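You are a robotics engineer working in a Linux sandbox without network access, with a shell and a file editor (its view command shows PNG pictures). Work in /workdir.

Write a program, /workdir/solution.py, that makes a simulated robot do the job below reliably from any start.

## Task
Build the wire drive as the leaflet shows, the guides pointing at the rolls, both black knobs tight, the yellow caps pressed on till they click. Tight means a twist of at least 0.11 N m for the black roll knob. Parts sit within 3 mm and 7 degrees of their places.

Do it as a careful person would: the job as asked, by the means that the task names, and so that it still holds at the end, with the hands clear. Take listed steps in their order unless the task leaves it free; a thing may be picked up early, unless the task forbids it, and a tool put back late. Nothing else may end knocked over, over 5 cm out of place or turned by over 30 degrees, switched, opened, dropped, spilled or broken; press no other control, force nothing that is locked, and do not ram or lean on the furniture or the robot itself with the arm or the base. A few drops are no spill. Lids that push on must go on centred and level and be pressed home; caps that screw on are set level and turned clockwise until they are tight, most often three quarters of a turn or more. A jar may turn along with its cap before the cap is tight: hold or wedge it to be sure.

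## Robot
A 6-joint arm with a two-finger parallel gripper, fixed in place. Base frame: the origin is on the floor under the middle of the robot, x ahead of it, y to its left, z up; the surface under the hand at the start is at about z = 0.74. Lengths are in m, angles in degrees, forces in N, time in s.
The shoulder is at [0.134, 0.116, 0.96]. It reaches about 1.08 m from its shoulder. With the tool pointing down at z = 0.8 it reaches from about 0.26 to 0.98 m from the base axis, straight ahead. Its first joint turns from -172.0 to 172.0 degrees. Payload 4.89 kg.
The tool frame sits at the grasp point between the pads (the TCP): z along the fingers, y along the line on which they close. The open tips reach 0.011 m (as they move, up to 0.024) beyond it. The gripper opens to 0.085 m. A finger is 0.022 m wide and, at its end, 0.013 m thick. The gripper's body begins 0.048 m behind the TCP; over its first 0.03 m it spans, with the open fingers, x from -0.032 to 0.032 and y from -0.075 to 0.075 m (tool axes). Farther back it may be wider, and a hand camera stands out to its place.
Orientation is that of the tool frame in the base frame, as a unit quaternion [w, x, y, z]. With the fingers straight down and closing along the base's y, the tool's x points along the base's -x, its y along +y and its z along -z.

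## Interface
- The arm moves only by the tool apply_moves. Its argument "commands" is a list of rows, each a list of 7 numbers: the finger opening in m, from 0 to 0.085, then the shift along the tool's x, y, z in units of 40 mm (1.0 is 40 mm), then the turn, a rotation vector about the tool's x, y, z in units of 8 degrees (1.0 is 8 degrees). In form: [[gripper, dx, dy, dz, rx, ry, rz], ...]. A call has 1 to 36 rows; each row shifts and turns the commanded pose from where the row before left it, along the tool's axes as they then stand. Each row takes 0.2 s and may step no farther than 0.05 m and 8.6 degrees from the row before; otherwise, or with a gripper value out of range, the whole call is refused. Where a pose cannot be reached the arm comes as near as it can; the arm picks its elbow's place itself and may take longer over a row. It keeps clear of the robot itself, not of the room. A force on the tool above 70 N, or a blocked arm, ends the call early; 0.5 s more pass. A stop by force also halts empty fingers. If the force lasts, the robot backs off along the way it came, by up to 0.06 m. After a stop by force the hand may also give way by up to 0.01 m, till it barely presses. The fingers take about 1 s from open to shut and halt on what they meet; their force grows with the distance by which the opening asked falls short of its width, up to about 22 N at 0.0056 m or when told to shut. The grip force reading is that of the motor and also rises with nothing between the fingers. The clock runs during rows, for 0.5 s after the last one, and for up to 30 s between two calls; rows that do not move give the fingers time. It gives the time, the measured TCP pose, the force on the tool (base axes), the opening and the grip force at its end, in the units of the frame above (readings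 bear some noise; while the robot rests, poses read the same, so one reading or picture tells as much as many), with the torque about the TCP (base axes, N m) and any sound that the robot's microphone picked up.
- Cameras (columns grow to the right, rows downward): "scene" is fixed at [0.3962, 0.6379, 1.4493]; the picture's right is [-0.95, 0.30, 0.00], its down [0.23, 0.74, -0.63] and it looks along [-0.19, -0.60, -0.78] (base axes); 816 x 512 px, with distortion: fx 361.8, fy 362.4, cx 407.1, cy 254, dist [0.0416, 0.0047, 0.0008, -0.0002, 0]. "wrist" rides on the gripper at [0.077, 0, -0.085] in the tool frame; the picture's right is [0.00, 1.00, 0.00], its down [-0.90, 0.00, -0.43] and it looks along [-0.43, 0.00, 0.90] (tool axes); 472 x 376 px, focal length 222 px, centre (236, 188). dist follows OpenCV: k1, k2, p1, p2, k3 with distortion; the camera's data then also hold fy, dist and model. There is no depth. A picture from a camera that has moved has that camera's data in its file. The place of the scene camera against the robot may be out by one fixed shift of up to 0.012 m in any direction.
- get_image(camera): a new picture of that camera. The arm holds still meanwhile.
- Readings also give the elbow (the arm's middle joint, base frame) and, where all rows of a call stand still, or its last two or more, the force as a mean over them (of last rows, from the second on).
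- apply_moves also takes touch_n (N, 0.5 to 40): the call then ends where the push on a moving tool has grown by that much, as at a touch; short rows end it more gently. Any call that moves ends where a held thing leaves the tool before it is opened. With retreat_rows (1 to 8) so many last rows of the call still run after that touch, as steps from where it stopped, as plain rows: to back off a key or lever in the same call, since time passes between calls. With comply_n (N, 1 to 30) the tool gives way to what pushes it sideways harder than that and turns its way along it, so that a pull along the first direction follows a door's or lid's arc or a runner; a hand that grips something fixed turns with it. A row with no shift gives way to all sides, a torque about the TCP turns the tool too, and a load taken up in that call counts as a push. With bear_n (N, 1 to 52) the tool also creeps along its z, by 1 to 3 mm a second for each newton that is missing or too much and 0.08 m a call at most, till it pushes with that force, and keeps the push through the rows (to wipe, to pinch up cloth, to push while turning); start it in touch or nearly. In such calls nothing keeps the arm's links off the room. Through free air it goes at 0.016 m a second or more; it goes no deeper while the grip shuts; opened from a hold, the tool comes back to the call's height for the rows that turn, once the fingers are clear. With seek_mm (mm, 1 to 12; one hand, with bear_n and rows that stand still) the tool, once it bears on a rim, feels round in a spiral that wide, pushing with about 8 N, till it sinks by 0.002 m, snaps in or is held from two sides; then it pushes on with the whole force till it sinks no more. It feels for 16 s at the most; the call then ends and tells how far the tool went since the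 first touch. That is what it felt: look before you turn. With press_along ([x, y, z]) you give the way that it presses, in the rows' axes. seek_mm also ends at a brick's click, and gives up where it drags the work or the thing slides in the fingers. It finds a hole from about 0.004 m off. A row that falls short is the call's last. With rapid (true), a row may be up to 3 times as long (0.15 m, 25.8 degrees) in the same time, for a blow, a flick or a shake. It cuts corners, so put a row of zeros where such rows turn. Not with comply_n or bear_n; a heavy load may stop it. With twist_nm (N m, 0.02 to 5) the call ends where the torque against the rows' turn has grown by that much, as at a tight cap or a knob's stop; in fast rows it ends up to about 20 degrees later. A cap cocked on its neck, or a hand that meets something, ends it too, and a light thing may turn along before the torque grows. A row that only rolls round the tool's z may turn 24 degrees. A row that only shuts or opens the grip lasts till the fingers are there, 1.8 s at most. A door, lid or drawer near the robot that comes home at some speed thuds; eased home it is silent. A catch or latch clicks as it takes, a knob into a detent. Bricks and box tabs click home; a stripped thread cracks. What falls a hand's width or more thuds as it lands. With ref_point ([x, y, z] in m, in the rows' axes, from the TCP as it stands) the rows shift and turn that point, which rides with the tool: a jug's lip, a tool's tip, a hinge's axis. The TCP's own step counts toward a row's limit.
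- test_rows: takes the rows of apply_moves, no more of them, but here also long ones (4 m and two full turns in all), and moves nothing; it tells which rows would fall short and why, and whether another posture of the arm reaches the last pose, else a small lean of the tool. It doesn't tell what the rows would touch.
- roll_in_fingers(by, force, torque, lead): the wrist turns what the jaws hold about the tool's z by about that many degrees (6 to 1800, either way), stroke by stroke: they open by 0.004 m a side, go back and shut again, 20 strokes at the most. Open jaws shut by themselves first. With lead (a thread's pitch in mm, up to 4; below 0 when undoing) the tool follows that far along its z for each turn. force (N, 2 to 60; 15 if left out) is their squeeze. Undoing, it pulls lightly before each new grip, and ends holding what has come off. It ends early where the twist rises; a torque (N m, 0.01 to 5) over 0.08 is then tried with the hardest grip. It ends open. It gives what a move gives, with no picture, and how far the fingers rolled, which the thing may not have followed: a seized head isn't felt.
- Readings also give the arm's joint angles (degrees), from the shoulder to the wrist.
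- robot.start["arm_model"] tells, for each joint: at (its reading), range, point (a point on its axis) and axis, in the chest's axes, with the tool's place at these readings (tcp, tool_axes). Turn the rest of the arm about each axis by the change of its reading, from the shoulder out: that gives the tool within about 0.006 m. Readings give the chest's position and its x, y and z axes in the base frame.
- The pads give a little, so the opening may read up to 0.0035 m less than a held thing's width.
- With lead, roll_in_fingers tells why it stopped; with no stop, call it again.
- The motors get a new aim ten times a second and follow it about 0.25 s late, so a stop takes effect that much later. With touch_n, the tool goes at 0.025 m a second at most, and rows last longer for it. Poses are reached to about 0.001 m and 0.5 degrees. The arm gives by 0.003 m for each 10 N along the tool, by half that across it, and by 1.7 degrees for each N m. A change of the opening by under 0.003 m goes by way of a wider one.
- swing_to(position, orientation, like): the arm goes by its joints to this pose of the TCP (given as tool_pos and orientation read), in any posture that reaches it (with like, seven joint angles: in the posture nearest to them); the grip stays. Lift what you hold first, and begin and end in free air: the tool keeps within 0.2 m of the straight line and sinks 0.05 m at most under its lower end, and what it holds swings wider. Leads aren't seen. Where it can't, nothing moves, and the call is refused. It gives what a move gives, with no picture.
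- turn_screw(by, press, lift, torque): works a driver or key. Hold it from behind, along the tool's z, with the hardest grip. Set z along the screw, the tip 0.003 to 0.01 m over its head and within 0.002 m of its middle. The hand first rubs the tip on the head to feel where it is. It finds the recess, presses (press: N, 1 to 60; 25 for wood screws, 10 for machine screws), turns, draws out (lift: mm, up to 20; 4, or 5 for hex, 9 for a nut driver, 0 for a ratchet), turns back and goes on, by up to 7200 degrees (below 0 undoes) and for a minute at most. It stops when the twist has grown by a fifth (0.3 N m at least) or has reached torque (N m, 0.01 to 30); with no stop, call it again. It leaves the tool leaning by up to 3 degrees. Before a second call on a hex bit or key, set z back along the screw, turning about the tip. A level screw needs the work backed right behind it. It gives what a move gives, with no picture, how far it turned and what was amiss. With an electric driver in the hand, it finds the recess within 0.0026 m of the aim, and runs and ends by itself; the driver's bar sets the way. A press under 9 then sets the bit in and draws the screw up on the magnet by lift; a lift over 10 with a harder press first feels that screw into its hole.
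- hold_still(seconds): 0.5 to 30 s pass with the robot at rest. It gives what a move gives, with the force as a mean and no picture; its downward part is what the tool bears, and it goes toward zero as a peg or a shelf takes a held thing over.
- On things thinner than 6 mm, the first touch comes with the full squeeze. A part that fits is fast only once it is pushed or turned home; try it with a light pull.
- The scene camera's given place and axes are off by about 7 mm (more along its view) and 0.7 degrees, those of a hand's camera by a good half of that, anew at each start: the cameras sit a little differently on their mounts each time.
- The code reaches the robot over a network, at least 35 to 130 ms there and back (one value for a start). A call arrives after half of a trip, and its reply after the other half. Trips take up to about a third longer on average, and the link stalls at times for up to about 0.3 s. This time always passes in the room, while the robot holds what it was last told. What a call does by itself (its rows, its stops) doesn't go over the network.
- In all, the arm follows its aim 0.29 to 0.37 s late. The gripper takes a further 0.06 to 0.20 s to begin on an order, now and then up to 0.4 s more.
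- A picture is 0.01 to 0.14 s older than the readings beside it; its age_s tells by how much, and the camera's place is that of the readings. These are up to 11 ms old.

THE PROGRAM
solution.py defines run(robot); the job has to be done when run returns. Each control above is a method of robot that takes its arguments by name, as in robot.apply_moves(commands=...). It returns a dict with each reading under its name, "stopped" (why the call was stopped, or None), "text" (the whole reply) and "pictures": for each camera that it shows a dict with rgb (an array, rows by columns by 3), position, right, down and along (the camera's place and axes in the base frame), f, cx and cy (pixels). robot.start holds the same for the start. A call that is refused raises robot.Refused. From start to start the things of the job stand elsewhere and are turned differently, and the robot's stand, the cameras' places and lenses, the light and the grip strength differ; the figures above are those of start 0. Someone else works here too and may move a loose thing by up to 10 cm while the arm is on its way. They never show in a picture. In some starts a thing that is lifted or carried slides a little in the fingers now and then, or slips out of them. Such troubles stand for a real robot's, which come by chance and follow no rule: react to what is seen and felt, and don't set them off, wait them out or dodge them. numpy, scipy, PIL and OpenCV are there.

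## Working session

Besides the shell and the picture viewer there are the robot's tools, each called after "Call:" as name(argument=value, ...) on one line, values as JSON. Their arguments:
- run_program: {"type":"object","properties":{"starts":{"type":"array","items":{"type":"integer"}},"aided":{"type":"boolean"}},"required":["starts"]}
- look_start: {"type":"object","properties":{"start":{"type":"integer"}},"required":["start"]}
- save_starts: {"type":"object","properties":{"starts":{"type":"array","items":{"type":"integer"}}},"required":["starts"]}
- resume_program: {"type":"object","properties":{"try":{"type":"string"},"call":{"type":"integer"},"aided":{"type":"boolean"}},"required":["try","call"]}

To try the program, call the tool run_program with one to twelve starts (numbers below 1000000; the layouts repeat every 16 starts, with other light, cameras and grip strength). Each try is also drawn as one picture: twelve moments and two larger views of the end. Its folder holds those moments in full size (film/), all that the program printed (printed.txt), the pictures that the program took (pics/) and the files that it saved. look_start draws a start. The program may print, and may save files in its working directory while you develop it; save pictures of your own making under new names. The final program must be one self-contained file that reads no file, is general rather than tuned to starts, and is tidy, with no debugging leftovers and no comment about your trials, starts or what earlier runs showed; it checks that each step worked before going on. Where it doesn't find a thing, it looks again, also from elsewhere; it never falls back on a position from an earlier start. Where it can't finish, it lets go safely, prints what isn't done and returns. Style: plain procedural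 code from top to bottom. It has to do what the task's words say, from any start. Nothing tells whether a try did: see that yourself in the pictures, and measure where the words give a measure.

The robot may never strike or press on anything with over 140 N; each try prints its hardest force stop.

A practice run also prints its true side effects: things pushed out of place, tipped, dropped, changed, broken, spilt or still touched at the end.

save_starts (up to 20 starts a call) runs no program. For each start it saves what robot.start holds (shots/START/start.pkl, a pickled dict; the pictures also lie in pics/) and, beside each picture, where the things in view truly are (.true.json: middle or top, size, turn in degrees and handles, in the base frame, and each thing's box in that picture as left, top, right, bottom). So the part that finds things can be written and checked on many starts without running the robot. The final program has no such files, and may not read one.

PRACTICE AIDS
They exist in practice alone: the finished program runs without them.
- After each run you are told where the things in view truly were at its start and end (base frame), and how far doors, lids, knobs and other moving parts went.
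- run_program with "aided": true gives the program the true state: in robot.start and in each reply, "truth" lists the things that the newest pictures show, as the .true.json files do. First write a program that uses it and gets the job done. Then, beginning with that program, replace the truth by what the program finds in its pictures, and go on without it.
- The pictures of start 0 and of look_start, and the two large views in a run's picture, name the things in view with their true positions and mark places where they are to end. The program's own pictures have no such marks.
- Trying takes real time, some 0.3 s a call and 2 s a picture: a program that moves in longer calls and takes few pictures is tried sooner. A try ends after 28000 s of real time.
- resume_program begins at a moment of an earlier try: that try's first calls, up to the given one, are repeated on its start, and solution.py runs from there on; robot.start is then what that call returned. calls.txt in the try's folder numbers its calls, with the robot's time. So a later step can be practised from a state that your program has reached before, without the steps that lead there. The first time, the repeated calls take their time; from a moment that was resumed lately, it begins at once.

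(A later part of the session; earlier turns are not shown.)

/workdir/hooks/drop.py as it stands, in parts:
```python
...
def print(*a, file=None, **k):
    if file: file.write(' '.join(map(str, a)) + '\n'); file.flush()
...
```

```bash
cd /workdir; for d in runs/029_*; do echo "== $d"; grep "DROPPED\|GAVE UP\|!! \|STRAY.*True\|left the tool" $d/log.txt | cut -c1-118 | awk '{k=$0; sub(/^ *[0-9.]+ #[0-9]+/,"",k); if(k!=p) print; p=k}' | head -34; done 2>/dev/null | head -230
```

```text
== runs/029_start130
 213.6 #93   DROPPED gear [83. 63.]
 213.6 #93 !! fit_part test drop 
 258.3 #115       apply_moves {} uv [157.  54.  82.] op 0.0 F [-0.9, 1.2, 0.6] stopped in row 8: the held thing left t
 260.5 #115 !! bring_over the arm was stopped on its way: stopped in row 8: the held thing left the tool; the commande
 314.1 #139 !! grasp the fingers did not shut on the gear 0.0
 499.1 #213   DROPPED gear [165.  18.]
 499.1 #213 !! fit_part test drop 
 583.4 #255       apply_moves {} uv [410. -98. -23.] op 0.0002 F [0.3, 0.0, -1.4] stopped in row 2: the held thing lef
 584.4 #255 !! bring_over the arm was stopped on its way: stopped in row 2: the held thing left the tool; the commande
1026.3 #395   DROPPED red arm [ 20. 135.]
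1026.3 #395 !! fit_part test drop 
1226.4 #488   DROPPED tensioner [-52.  42.]
1226.4 #488 !! fit_part test drop 
1428.6 #547 !! locate the tensioner was not found 
1461.6 #559   STRAY tensioner True False [-51.  25.  22.] s0.50 sc0.00 lean36 true-est(tool) [-0.   1.2 -0.1] dyaw -1 
1461.6 #559 !! choose_grip the tensioner lies where it can't be gripped 
1677.0 #607 !! locate the tensioner was not found 
1891.9 #667   STRAY tensioner True False [-51.  25.  22.] s0.50 sc0.00 lean35 true-est(tool) [-0.   1.2 -0. ] dyaw -0 
2040.8 #722   DROPPED cap [135. 115.]
2040.8 #722 !! fit_part test drop 
2158.0 #776   DROPPED cap [62. 58.]
2158.0 #776 !! fit_part test drop 
2206.4 #797   STRAY cap True False [62. 59. 33.] s0.35 sc0.00 lean73 true-est(tool) [-0.1 -0.1 -0.3] dyaw 0 tilt=0
== runs/029_start131
 158.4 #72   DROPPED pinion [-45. -10.]
 158.4 #72 !! fit_part test drop 
 202.6 #95   STRAY pinion True False [-72. -26.  12.] s0.30 sc0.00 lean118 true-est(tool) [-0.5  0.5  0.7] dyaw 0 tilt
 385.6 #180   DROPPED gear [-86.   1.]
 385.6 #180 !! fit_part test drop 
 462.2 #220       apply_moves {} uv [-303.    3.   84.] op 0.0 F [0.4, -0.9, 1.4] stopped in row 8: the held thing lef
 464.4 #220 !! bring_over the arm was stopped on its way: stopped in row 8: the held thing left the tool; the commande
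 622.0 #293       apply_moves {} uv [-198.   47.   80.] op 0.0002 F [-0.8, 1.4, -1.9] stopped in row 9: the held thing
 624.2 #293 !! bring_over the arm was stopped on its way: stopped in row 9: the held thing left the tool; the commande
 806.6 #380   DROPPED knob [-200.  -27.]
 806.6 #380 !! fit_part test drop 
1072.0 #433   DROPPED red arm [-108.   80.]
1072.0 #433 !! fit_part test drop 
1231.3 #477       apply_moves {'touch_n': 3} uv [-250.   33.  -16.] op 0.0002 F [-0.1, -1.1, -0.2] stopped in row 1: t
1232.1 #477 !! put_down the red arm slipped out 
1338.4 #526   DROPPED green arm [ 14. 189.]
1338.4 #526 !! fit_part test drop 
1480.5 #593   DROPPED tensioner [286. 142.]
1480.5 #593 !! fit_part test drop 
1657.7 #681   DROPPED cap [ 0. -1.]
1657.7 #681 !! fit_part test drop 
1690.8 #700   STRAY cap True False [-1.  2. 12.] s0.29 sc0.00 lean83 true-est(tool) [-1.   1.7 -0.9] dyaw 0 tilt=45
1690.8 #700 !! choose_grip the cap lies where it can't be gripped 
1744.5 #712   STRAY cap True False [-0.  2. 13.] s0.29 sc0.00 lean68 true-est(tool) [-0.3  1.8 -0.1] dyaw 0 tilt=45
1744.5 #712 !! choose_grip the cap lies where it can't be gripped 
1798.2 #724   STRAY cap True False [-0.  2. 12.] s0.30 sc0.00 lean89 true-est(tool) [-0.3  1.9 -0.4] dyaw 0 tilt=45
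1798.2 #724 !! choose_grip the cap lies where it can't be gripped 
1851.9 #736   STRAY cap True False [-1.  1. 13.] s0.31 sc0.00 lean77 true-est(tool) [-0.3  2.4  0.2] dyaw 0 tilt=45
1851.9 #736 !! choose_grip the cap lies where it can't be gripped 
1905.5 #748   STRAY cap True False [-1.  1. 12.] s0.29 sc0.00 lean83 true-est(tool) [-1.   2.7 -0.6] dyaw 0 tilt=45
1905.5 #748 !! choose_grip the cap lies where it can't be gripped 
1959.2 #760   STRAY cap True False [-1.  2. 11.] s0.33 sc0.00 lean91 true-est(tool) [-1.   1.3 -1.1] dyaw 0 tilt=45
1959.2 #760 !! choose_grip the cap lies where it can't be gripped 
2012.9 #772   STRAY cap True False [-0.  1. 13.] s0.28 sc0.00 lean56 true-est(tool) [-0.3  2.2 -0. ] dyaw 0 tilt=45
== runs/029_start132
  98.5 #40   DROPPED block [-63.  69.]
  98.5 #40 !! fit_part test drop 
 136.0 #59   STRAY block True False [-63.  69.  24.] s0.50 sc0.00 lean178 true-est(tool) [-0.2 -0.7 -3.5] dyaw -0 tilt
 164.7 #66       apply_moves {} uv [-72.  53.  86.] op 0.0 F [-0.3, -0.6, -0.1] stopped in row 2: the held thing left 
 165.7 #66 !! put_down the arm was stopped on its way: stopped in row 2: the held thing left the tool; the commanded p
 199.3 #83   STRAY block True False [-48.  24.   8.] s0.55 sc0.00 lean91 true-est(tool) [ 0.6 -0.7 -0.6] dyaw 55 tilt=
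 226.9 #91       apply_moves {} uv [-53.  23.  72.] op 0.0001 F [0.0, 1.2, 0.9] stopped in row 2: the held thing left 
 227.9 #91 !! put_down the arm was stopped on its way: stopped in row 2: the held thing left the tool; the commanded p
 263.3 #108   STRAY block True False [-51.  26.   8.] s0.53 sc0.00 lean91 true-est(tool) [ 0.7 -0.5 -0.6] dyaw -22 til
 376.7 #148 !! grasp the pinion is no longer where it was seen 
 427.9 #181   DROPPED gear [137. -54.]
 427.9 #181 !! fit_part test drop 
 739.3 #291       apply_moves {} uv [-294.  -37.   84.] op 0.0001 F [0.5, -1.0, 0.0] heard: thud | stopped in row 9: t
 741.9 #291 !! fit_part the arm was stopped on its way: stopped in row 9: the held thing left the tool; the commanded 
 868.0 #345   DROPPED roll [ 27. -25.]
 868.0 #345 !! fit_part test drop 
 959.4 #387   DROPPED blue guide [-157.  132.]
 959.4 #387 !! fit_part test drop 
1125.6 #468   DROPPED knob [-311.  -37.]
1125.6 #468 !! fit_part test drop 
1391.0 #520       apply_moves {} uv [-183.   26.   84.] op 0.0 F [0.3, 0.3, 0.8] stopped in row 8: the held thing left
1393.1 #520 !! bring_over the arm was stopped on its way: stopped in row 8: the held thing left the tool; the commande
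1544.5 #565       apply_moves {} uv [-231.   14.   84.] op 0.0 F [0.6, -0.1, 0.9] heard: thud | stopped in row 13: the
1547.7 #565 !! put_down the arm was stopped on its way: stopped in row 13: the held thing left the tool; the commanded
1725.4 #619 !! locate the red arm was not found 
2669.9 #859 !! do_step the red arm could not be fitted 
2669.9 #859 GAVE UP red arm the red arm could not be fitted
2737.0 #886   DROPPED green arm [-75.  40.]
2737.0 #886 !! fit_part test drop 
2795.1 #907   STRAY green arm True False [-55.  36.  35.] s0.39 sc0.00 lean63 true-est(tool) [ 0.1 -0.6 -1. ] dyaw 0 t
== runs/029_start133
  94.5 #40   DROPPED block [-89.  63.]
  94.5 #40 !! fit_part test drop 
 133.3 #61   STRAY block True False [-42.  32.  12.] s0.46 sc0.00 lean108 true-est(tool) [-0.3  1.1 -0.8] dyaw -5 tilt
 300.4 #133   DROPPED pinion [-196.   52.]
 300.4 #133 !! fit_part test drop 
 496.4 #249   DROPPED blue guide [-114.  124.]
 496.4 #249 !! fit_part test drop 
 838.4 #348   DROPPED red arm [-223.  169.]
 838.4 #348 !! fit_part test drop 
 974.4 #412 !! lower_into the green arm did not go into its seat 
1136.2 #500   DROPPED cap [-41.  38.]
1136.2 #500 !! fit_part test drop 
1167.5 #517   STRAY cap True False [-73.  39.   8.] s0.47 sc0.00 lean85 true-est(tool) [-0.6 -0.2  0.6] dyaw 0 tilt=88
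1167.5 #517 !! choose_grip the cap lies where it can't be gripped 
1220.7 #529   STRAY cap True False [-73.  39.   8.] s0.50 sc0.00 lean85 true-est(tool) [-0.8 -0.1  0.6] dyaw 0 tilt=88
1220.7 #529 !! choose_grip the cap lies where it can't be gripped 
1273.9 #541   STRAY cap True False [-73.  40.   8.] s0.47 sc0.00 lean96 true-est(tool) [-0.7 -0.3  0.6] dyaw 0 tilt=88
1273.9 #541 !! choose_grip the cap lies where it can't be gripped 
1327.1 #553   STRAY cap True False [-73.  39.   9.] s0.47 sc0.00 lean86 true-est(tool) [-0.5 -0.   0.8] dyaw 0 tilt=88
1327.1 #553 !! choose_grip the cap lies where it can't be gripped 
1380.3 #565   STRAY cap True False [-73.  39.   8.] s0.47 sc0.00 lean85 true-est(tool) [-0.7 -0.1  0.6] dyaw 0 tilt=88
1380.3 #565 !! choose_grip the cap lies where it can't be gripped 
1433.8 #577   STRAY cap True False [-73.  40.   8.] s0.48 sc0.00 lean86 true-est(tool) [-0.7 -0.2  0.5] dyaw 0 tilt=88
1433.8 #577 !! choose_grip the cap lies where it can't be gripped 
1487.0 #589   STRAY cap True False [-73.  39.   8.] s0.48 sc0.00 lean95 true-est(tool) [-0.7 -0.2  0.6] dyaw 0 tilt=88
1487.0 #589 !! choose_grip the cap lies where it can't be gripped 
1487.0 #589 !! do_step the cap could not be fitted 
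1487.0 #589 GAVE UP cap the cap could not be fitted
== runs/029_start134
 126.9 #55   DROPPED block [-98.  23.]
 126.9 #55 !! fit_part test drop 
 261.5 #131   DROPPED gear [45. 48.]
 261.5 #131 !! fit_part test drop 
 298.8 #150   STRAY gear True False [47. 53. 21.] s0.51 sc0.00 lean1 true-est(tool) [ 0.9 -0.  -0.5] dyaw 0 tilt=0
 428.7 #208   DROPPED gear [ 34. -20.]
 428.7 #208 !! fit_part test drop 
 516.8 #251   DROPPED roll [-190.  -63.]
 516.8 #251 !! fit_part test drop 
 623.6 #304   DROPPED roll [197. -40.]
 623.6 #304 !! fit_part test drop 
 825.9 #405   DROPPED knob [122.  31.]
 825.9 #405 !! fit_part test drop 
1129.8 #475   DROPPED red arm [-85. -27.]
1129.8 #475 !! fit_part test drop 
1167.8 #494   STRAY red arm True False [-78. -26.   9.] s0.56 sc0.00 lean0 true-est(tool) [ 0.8 -0.5 -0.1] dyaw 1 tilt
1194.8 #501       apply_moves {} uv [-85. -43.  74.] op 0.0 F [-0.8, 0.5, -0.5] stopped in row 2: the held thing left 
1195.8 #501 !! put_down the arm was stopped on its way: stopped in row 2: the held thing left the tool; the commanded 
1229.3 #518   STRAY red arm True False [-75. -36.   9.] s0.57 sc0.00 lean0 true-est(tool) [ 0.7  0.1 -0. ] dyaw -0 til
1349.7 #567       apply_moves {} uv [153. -59.  23.] op 0.0 F [0.4, -0.2, 1.4] stopped in row 3: the held thing left t
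1350.9 #567 !! bring_over the arm was stopped on its way: stopped in row 3: the held thing left the tool; the commande
1547.0 #673   DROPPED cap [-251.  112.]
1547.0 #673 !! fit_part test drop 
== runs/029_start135
 126.2 #59   DROPPED pinion [-198.  -43.]
 126.2 #59 !! fit_part test drop 
 251.2 #127   DROPPED gear [113. -16.]
 251.2 #127 !! fit_part test drop 
 455.0 #231   DROPPED brass guide [-40.  88.]
 455.0 #231 !! fit_part test drop 
 626.3 #305   DROPPED knob [-194.  -26.]
 626.3 #305 !! fit_part test drop 
 988.5 #404   DROPPED green arm [249.  51.]
 988.5 #404 !! fit_part test drop 
1186.9 #474   DROPPED tensioner [-58. -22.]
1186.9 #474 !! fit_part test drop 
1223.4 #493   STRAY tensioner True False [-84. -40.   7.] s0.46 sc0.00 lean2 true-est(tool) [-0.8  1.1 -0.4] dyaw -0 t
1417.5 #578   DROPPED cap [-139.   89.]
1417.5 #578 !! fit_part test drop 
== runs/029_start136
  99.7 #40   DROPPED block [-220.   54.]
  99.7 #40 !! fit_part test drop 
 229.2 #101   DROPPED pinion [-78. 194.]
 229.2 #101 !! fit_part test drop 
 399.5 #194       apply_moves {} uv [145. -20.  82.] op 0.0 F [-0.8, 0.0, -0.9] stopped in row 9: the held thing left 
 401.9 #194 !! bring_over the arm was stopped on its way: stopped in row 9: the held thing left the tool; the commande
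 516.6 #247   DROPPED roll [241. -26.]
 516.6 #247 !! fit_part test drop 
 564.5 #268       apply_moves {} uv [211. -22.  84.] op 0.0 F [0.5, 0.2, -0.2] stopped in row 9: the held thing left t
 566.9 #268 !! bring_over the arm was stopped on its way: stopped in row 9: the held thing left the tool; the commande
 731.4 #350   DROPPED brass guide [-95.  22.]
 731.4 #350 !! fit_part test drop 
 788.6 #373       apply_moves {} uv [-205.  162.  -12.] op 0.0 F [-0.5, 0.6, 0.0] stopped in row 3: the held thing lef
 789.7 #373 !! bring_over the arm was stopped on its way: stopped in row 3: the held thing left the tool; the commande
 881.3 #418   DROPPED knob [-13.  -9.]
 881.3 #418 !! fit_part test drop 
 918.1 #437   STRAY knob True False [ 1. -1. 21.] s0.28 sc0.00 lean102 true-est(tool) [-1.5 -0.5  0. ] dyaw 0 tilt=104
 918.1 #437 !! choose_grip the knob lies where it can't be gripped 
 971.3 #449   STRAY knob True False [ 1. -1. 21.] s0.29 sc0.00 lean102 true-est(tool) [-1.5 -0.7  0.1] dyaw 0 tilt=104
1271.3 #507 !! bring_over the red arm has slid in the fingers 
1366.2 #556 !! bring_over the green arm has slid in the fingers 
1457.5 #607   DROPPED tensioner [-44.  20.]
1457.5 #607 !! fit_part test drop 
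1494.4 #626   STRAY tensioner True False [-83. -32.   8.] s0.35 sc0.00 lean2 true-est(tool) [-1.3  0.1 -0.2] dyaw 0 ti
1644.8 #685   DROPPED tensioner [200. 131.]
1644.8 #685 !! fit_part test drop 
1772.9 #751   DROPPED cap [-3.  4.]
1772.9 #751 !! fit_part test drop 
1811.0 #772   STRAY cap True False [ 0.  0. 11.] s0.25 sc0.00 lean90 true-est(tool) [-0.8 -0.3  0.6] dyaw 0 tilt=135
1811.0 #772 !! choose_grip the cap lies where it can't be gripped 
1864.1 #784   STRAY cap True False [ 1.  1. 13.] s0.43 sc0.00 lean130 true-est(tool) [ 0.8 -1.4  1.5] dyaw 0 tilt=135
1864.1 #784 !! choose_grip the cap lies where it can't be gripped 
1917.3 #796   STRAY cap True False [ 1.  1. 11.] s0.29 sc0.00 lean115 true-est(tool) [-0.1 -0.8 -0.1] dyaw 0 tilt=135
1917.3 #796 !! choose_grip the cap lies where it can't be gripped 
== runs/029_start137
 103.6 #41   DROPPED block [-86.   7.]
 103.6 #41 !! fit_part test drop 
 146.6 #62   STRAY block True False [-58.   6.   8.] s0.51 sc0.00 lean91 true-est(tool) [ 0.7 -0.5 -0.6] dyaw -47 tilt
 309.8 #125   DROPPED pinion [-92.  41.]
 309.8 #125 !! fit_part test drop 
 346.5 #144   STRAY pinion True False [-71.  41.  17.] s0.39 sc0.00 lean69 true-est(tool) [ 1.  -0.8 -0.1] dyaw 0 tilt
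 481.2 #194   DROPPED gear [146. -12.]
 481.2 #194 !! fit_part test drop 
 692.8 #300   DROPPED blue guide [-202.   74.]
 692.8 #300 !! fit_part test drop 
 859.5 #380   DROPPED knob [247.   8.]
 859.5 #380 !! fit_part test drop 
1180.8 #449   DROPPED red arm [-158.   88.]
1180.8 #449 !! fit_part test drop 
1305.8 #492   DROPPED green arm [-86. -15.]
1305.8 #492 !! fit_part test drop 
1347.4 #511   STRAY green arm True False [-87.  23.  31.] s0.49 sc0.00 lean14 true-est(tool) [ 1.  -0.2 -1.1] dyaw 1 t
1532.8 #587 !! fit_part the tensioner does not seem to be in its seat 
1701.1 #673   DROPPED cap [227. 156.]
1701.1 #673 !! fit_part test drop 
== runs/029_start138
 100.7 #41   DROPPED block [-106.  114.]
 100.7 #41 !! fit_part test drop 
 205.4 #82 !! grasp the fingers did not shut on the block 0.0001
 448.3 #185   DROPPED gear [-76.  45.]
 448.3 #185 !! fit_part test drop 
 485.1 #204   STRAY gear True False [-78.  50.  25.] s0.55 sc0.00 lean11 true-est(tool) [-0.2  1.2 -0.7] dyaw 0 tilt=1
 748.7 #332   DROPPED blue guide [  6. -19.]
 748.7 #332 !! fit_part test drop 
 788.0 #351   STRAY blue guide True False [14. 18. 21.] s0.48 sc0.00 lean34 true-est(tool) [0.4 0.3 0.1] dyaw -0 tilt=
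 946.5 #406   DROPPED brass guide [164.  60.]
 946.5 #406 !! fit_part test drop 
1446.1 #591   DROPPED cap [70. 86.]
1446.1 #591 !! fit_part test drop 
== runs/029_start139
```

```bash
cd /workdir && cat > dev/slips.py <<'E'
import re,glob,sys
for f in sorted(sum([glob.glob(a+'/log.txt') for a in sys.argv[1:]],[])):
    L=open(f).read().split('\n')
    for i,l in enumerate(L):
        if 'apply_moves' in l and 'left the tool' in l:
            name=next((re.search(r'(?:inspect|STRAY) ([a-z ]+?)(?:\*| \[| True)',m).group(1) for m in L[i::-1] if re.search(r'inspect |STRAY [a-z ]+ True',m)),'?')
            pick=next((re.search(r'-> [a-z *]+(\[.*?\])',m).group(1) for m in L[i::-1] if re.search(r'inspect .*-> [a-z]',m)),'?')
            nxt=next((m for m in L[i:] if re.search(r'(EXAM|STRAY) '+name+' True|DONE|GAVE',m)),'')
            print(f[5:-8],l.split()[0],name,'from',pick,'at',re.search(r'uv (\[.*?\])',l).group(1),'row',re.search(r'row (\d+)',l).group(1),'->',' '.join(re.sub(r'true-est.*|s0\S+|sc\S+','',nxt).split()[2:]))
E
python3 dev/slips.py runs/021_* runs/022_* runs/029_* | sed 's/  */ /g'; for d in 139 140 141; do grep "DROPPED\|GAVE UP\|STRAY.*True" runs/029_start$d/log.txt | cut -c1-90 | uniq -f3; done
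```

```text
021_start102 146.2 pinion from [-292. 39.] at [-292. 39. -14.] row 1 -> EXAM pinion True True [-290. 39. -62.] lean0
021_start102 1014.6 tensioner from [429. -50.] at [232. -0. 82.] row 16 -> EXAM tensioner True True [391. 98. -65.] lean0
021_start102 1162.0 cap from [457. 60.] at [282. 61. 84.] row 10 -> EXAM cap True True [-322. 124. -66.] lean0
021_start106 238.9 roll from [-315. -58.] at [-237. -42. 85.] row 7 -> EXAM roll True True [-302. -53. -66.] lean0
021_start109 272.4 blue guide from [-256. 192.] at [-108. 18. 73.] row 13 -> EXAM blue guide True True [-167. 46. -65.] lean0
022_start112 374.6 brass guide from [199. 151.] at [152. 85. 84.] row 11 -> EXAM brass guide True True [159. 136. -65.] lean0
022_start112 425.1 brass guide from [159. 136.] at [120. 49. 82.] row 28 -> EXAM brass guide True True [109. 19. -65.] lean0
022_start119 893.6 green arm from [472. 156.] at [412. 44. -19.] row 15 -> EXAM green arm True True [420. 58. -63.] lean0
022_start119 947.2 green arm from [420. 58.] at [378. 45. 85.] row 7 -> EXAM green arm True True [381. 29. -63.] lean0
022_start119 1049.0 green arm from [361. 69.] at [312. 63. 84.] row 8 -> EXAM green arm True False [352. 83. -63.] lean175
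022_start119 1271.1 green arm from [298. 111.] at [236. 111. 84.] row 8 -> EXAM green arm True True [278. 112. -63.] lean0
022_start126 166.9 pinion from [-409. 0.] at [-278. -6. 83.] row 9 -> EXAM pinion True True [-414. -2. -62.] lean0
029_start130 258.3 gear from [251. 78.] at [157. 54. 82.] row 8 -> EXAM gear True True [251. 78. -61.] lean0
029_start130 583.4 roll from [409. -98.] at [410. -98. -23.] row 2 -> EXAM roll True True [ 411. -100. -66.] lean0
029_start131 462.2 roll from [-393. 1.] at [-303. 3. 84.] row 8 -> EXAM roll True True [-396. -2. -66.] lean0
029_start131 622.0 blue guide from [-302. 101.] at [-198. 47. 80.] row 9 -> EXAM blue guide True True [-269. 121. -65.] lean0
029_start131 1231.3 red arm from [-246. 56.] at [-250. 33. -16.] row 1 -> EXAM red arm True True [-239. 35. -63.] lean0
029_start132 164.7 block from [-97. 233.] at [-72. 53. 86.] row 2 -> STRAY block True False [-48. 24. 8.] lean91
029_start132 226.9 block from [-97. 233.] at [-53. 23. 72.] row 2 -> STRAY block True False [-51. 26. 8.] lean91
029_start132 739.3 roll from [-449. -60.] at [-294. -37. 84.] row 9 -> EXAM roll True True [395. -88. -66.] lean0
029_start132 1391.0 red arm from [-212. 15.] at [-183. 26. 84.] row 8 -> EXAM red arm True False [-229. -47. -63.] lean175
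029_start132 1544.5 red arm from [-239. 21.] at [-231. 14. 84.] row 13 -> GAVE UP red arm the red arm could not be fitted
029_start134 1194.8 red arm from [-12. 174.] at [-85. -43. 74.] row 2 -> STRAY red arm True False [-75. -36. 9.] lean0
029_start134 1349.7 green arm from [171. -62.] at [153. -59. 23.] row 3 -> EXAM green arm True True [171. -62. -63.] lean0
029_start136 399.5 roll from [282. -40.] at [145. -20. 82.] row 9 -> EXAM roll True True [-451. -52. -66.] lean0
029_start136 564.5 roll from [237. -24.] at [211. -22. 84.] row 9 -> EXAM roll True True [257. 29. -66.] lean0
029_start136 788.6 brass guide from [-230. 165.] at [-205. 162. -12.] row 3 -> EXAM brass guide True True [-227. 166. -65.] lean0
029_start139 596.7 gear from [-292. 90.] at [-281. 117. -11.] row 23 -> EXAM gear True True [-314. 80. -61.] lean0
029_start139 693.9 roll from [-300. -23.] at [-300. -22. -21.] row 2 -> EXAM roll True True [281. -12. -66.] lean0
029_start139 797.9 roll from [-300. -23.] at [-259. -21. 85.] row 9 -> EXAM roll True False [-317. -13. -54.] lean90
029_start139 1232.7 brass guide from [178. 124.] at [-10. 35. 56.] row 3 -> STRAY brass guide True False [ 0. 37. 8.] lean1
029_start139 2150.0 cap from [-228. -0.] at [109. -19. 83.] row 10 -> EXAM cap True True [185. 13. -66.] lean0
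029_start140 447.0 gear from [-229. 0.] at [30. -0. 73.] row 21 -> STRAY gear True False [ 60. -11. 10.] lean0
 158.5 #73   DROPPED pinion [-168.   87.]
 234.8 #114   DROPPED gear [-111.  -69.]
 505.1 #207   DROPPED gear [74. 31.]
 552.3 #228   STRAY gear True False [34. 21. 14.] s0.33 sc0.00 lean143 true-est(tool) [ 0.
1039.2 #426   DROPPED brass guide [-30.  21.]
1083.6 #445   STRAY brass guide True False [-7. 39.  8.] s0.42 sc0.00 lean1 true-est(tool)
1138.2 #457   STRAY brass guide True False [-7. 39.  8.] s0.41 sc0.00 lean1 true-est(tool)
1192.8 #469   STRAY brass guide True False [-7. 39.  8.] s0.44 sc0.00 lean1 true-est(tool)
1270.2 #492   STRAY brass guide True False [ 0. 37.  8.] s0.45 sc0.00 lean1 true-est(tool)
1407.8 #543   DROPPED knob [292. -76.]
1837.2 #657   DROPPED tensioner [ -7. 147.]
2080.8 #756   DROPPED cap [ 59. -24.]
2116.6 #775   STRAY cap True False [ 60. -20.   8.] s0.23 sc0.00 lean89 true-est(tool) [0.
 100.3 #40   DROPPED block [-205.  -57.]
 242.7 #106   DROPPED pinion [-88.  -4.]
 275.5 #123   STRAY pinion True False [-88.  -8.  11.] s0.52 sc0.00 lean5 true-est(tool) [
 492.2 #229   STRAY gear True False [ 60. -11.  10.] s0.56 sc0.00 lean0 true-est(tool) [ 0
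 604.8 #278   DROPPED roll [137. -23.]
 858.4 #389   DROPPED brass guide [174.  72.]
1057.2 #474   DROPPED knob [295.  45.]
1390.5 #548   DROPPED red arm [-95.  -4.]
1489.6 #593   DROPPED green arm [-17.  -1.]
1734.6 #723   DROPPED cap [247. 133.]
 600.9 #226   DROPPED red arm [-291.   -7.]
 843.2 #310   DROPPED green arm [138.  -1.]
```

```bash
cd /workdir; ls; ls keep; wc -l src/*.py solution.py keep/v028.py
```

```text
__pycache__
dev
hooks
keep
pics
runs
shots
solution.py
src
start0
v
src028
v028.py
    70 src/00_head.py
   119 src/10_shapes.py
   122 src/20_arm.py
   177 src/30_see.py
   114 src/40_drive.py
   225 src/50_parts.py
   181 src/55_anyhow.py
   191 src/60_plan.py
   203 src/70_pick.py
   303 src/80_fit.py
  1812 solution.py
  1696 keep/v028.py
  5213 total
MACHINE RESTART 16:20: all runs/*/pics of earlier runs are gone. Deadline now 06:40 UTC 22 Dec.
runs/028_* = 200..211 UNAIDED clean build (keep/v028.py, keep/src028): 12/12 right, no side effects/force stops; slips recovered in 201(5),207(4),208(1),209(1),211(4+1 slide); moved parts 200,201,202,210; 206 two false seat alarms; 208 knob missed seat once.
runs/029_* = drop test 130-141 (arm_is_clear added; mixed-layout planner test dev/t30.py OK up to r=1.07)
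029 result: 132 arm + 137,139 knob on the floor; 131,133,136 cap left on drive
```

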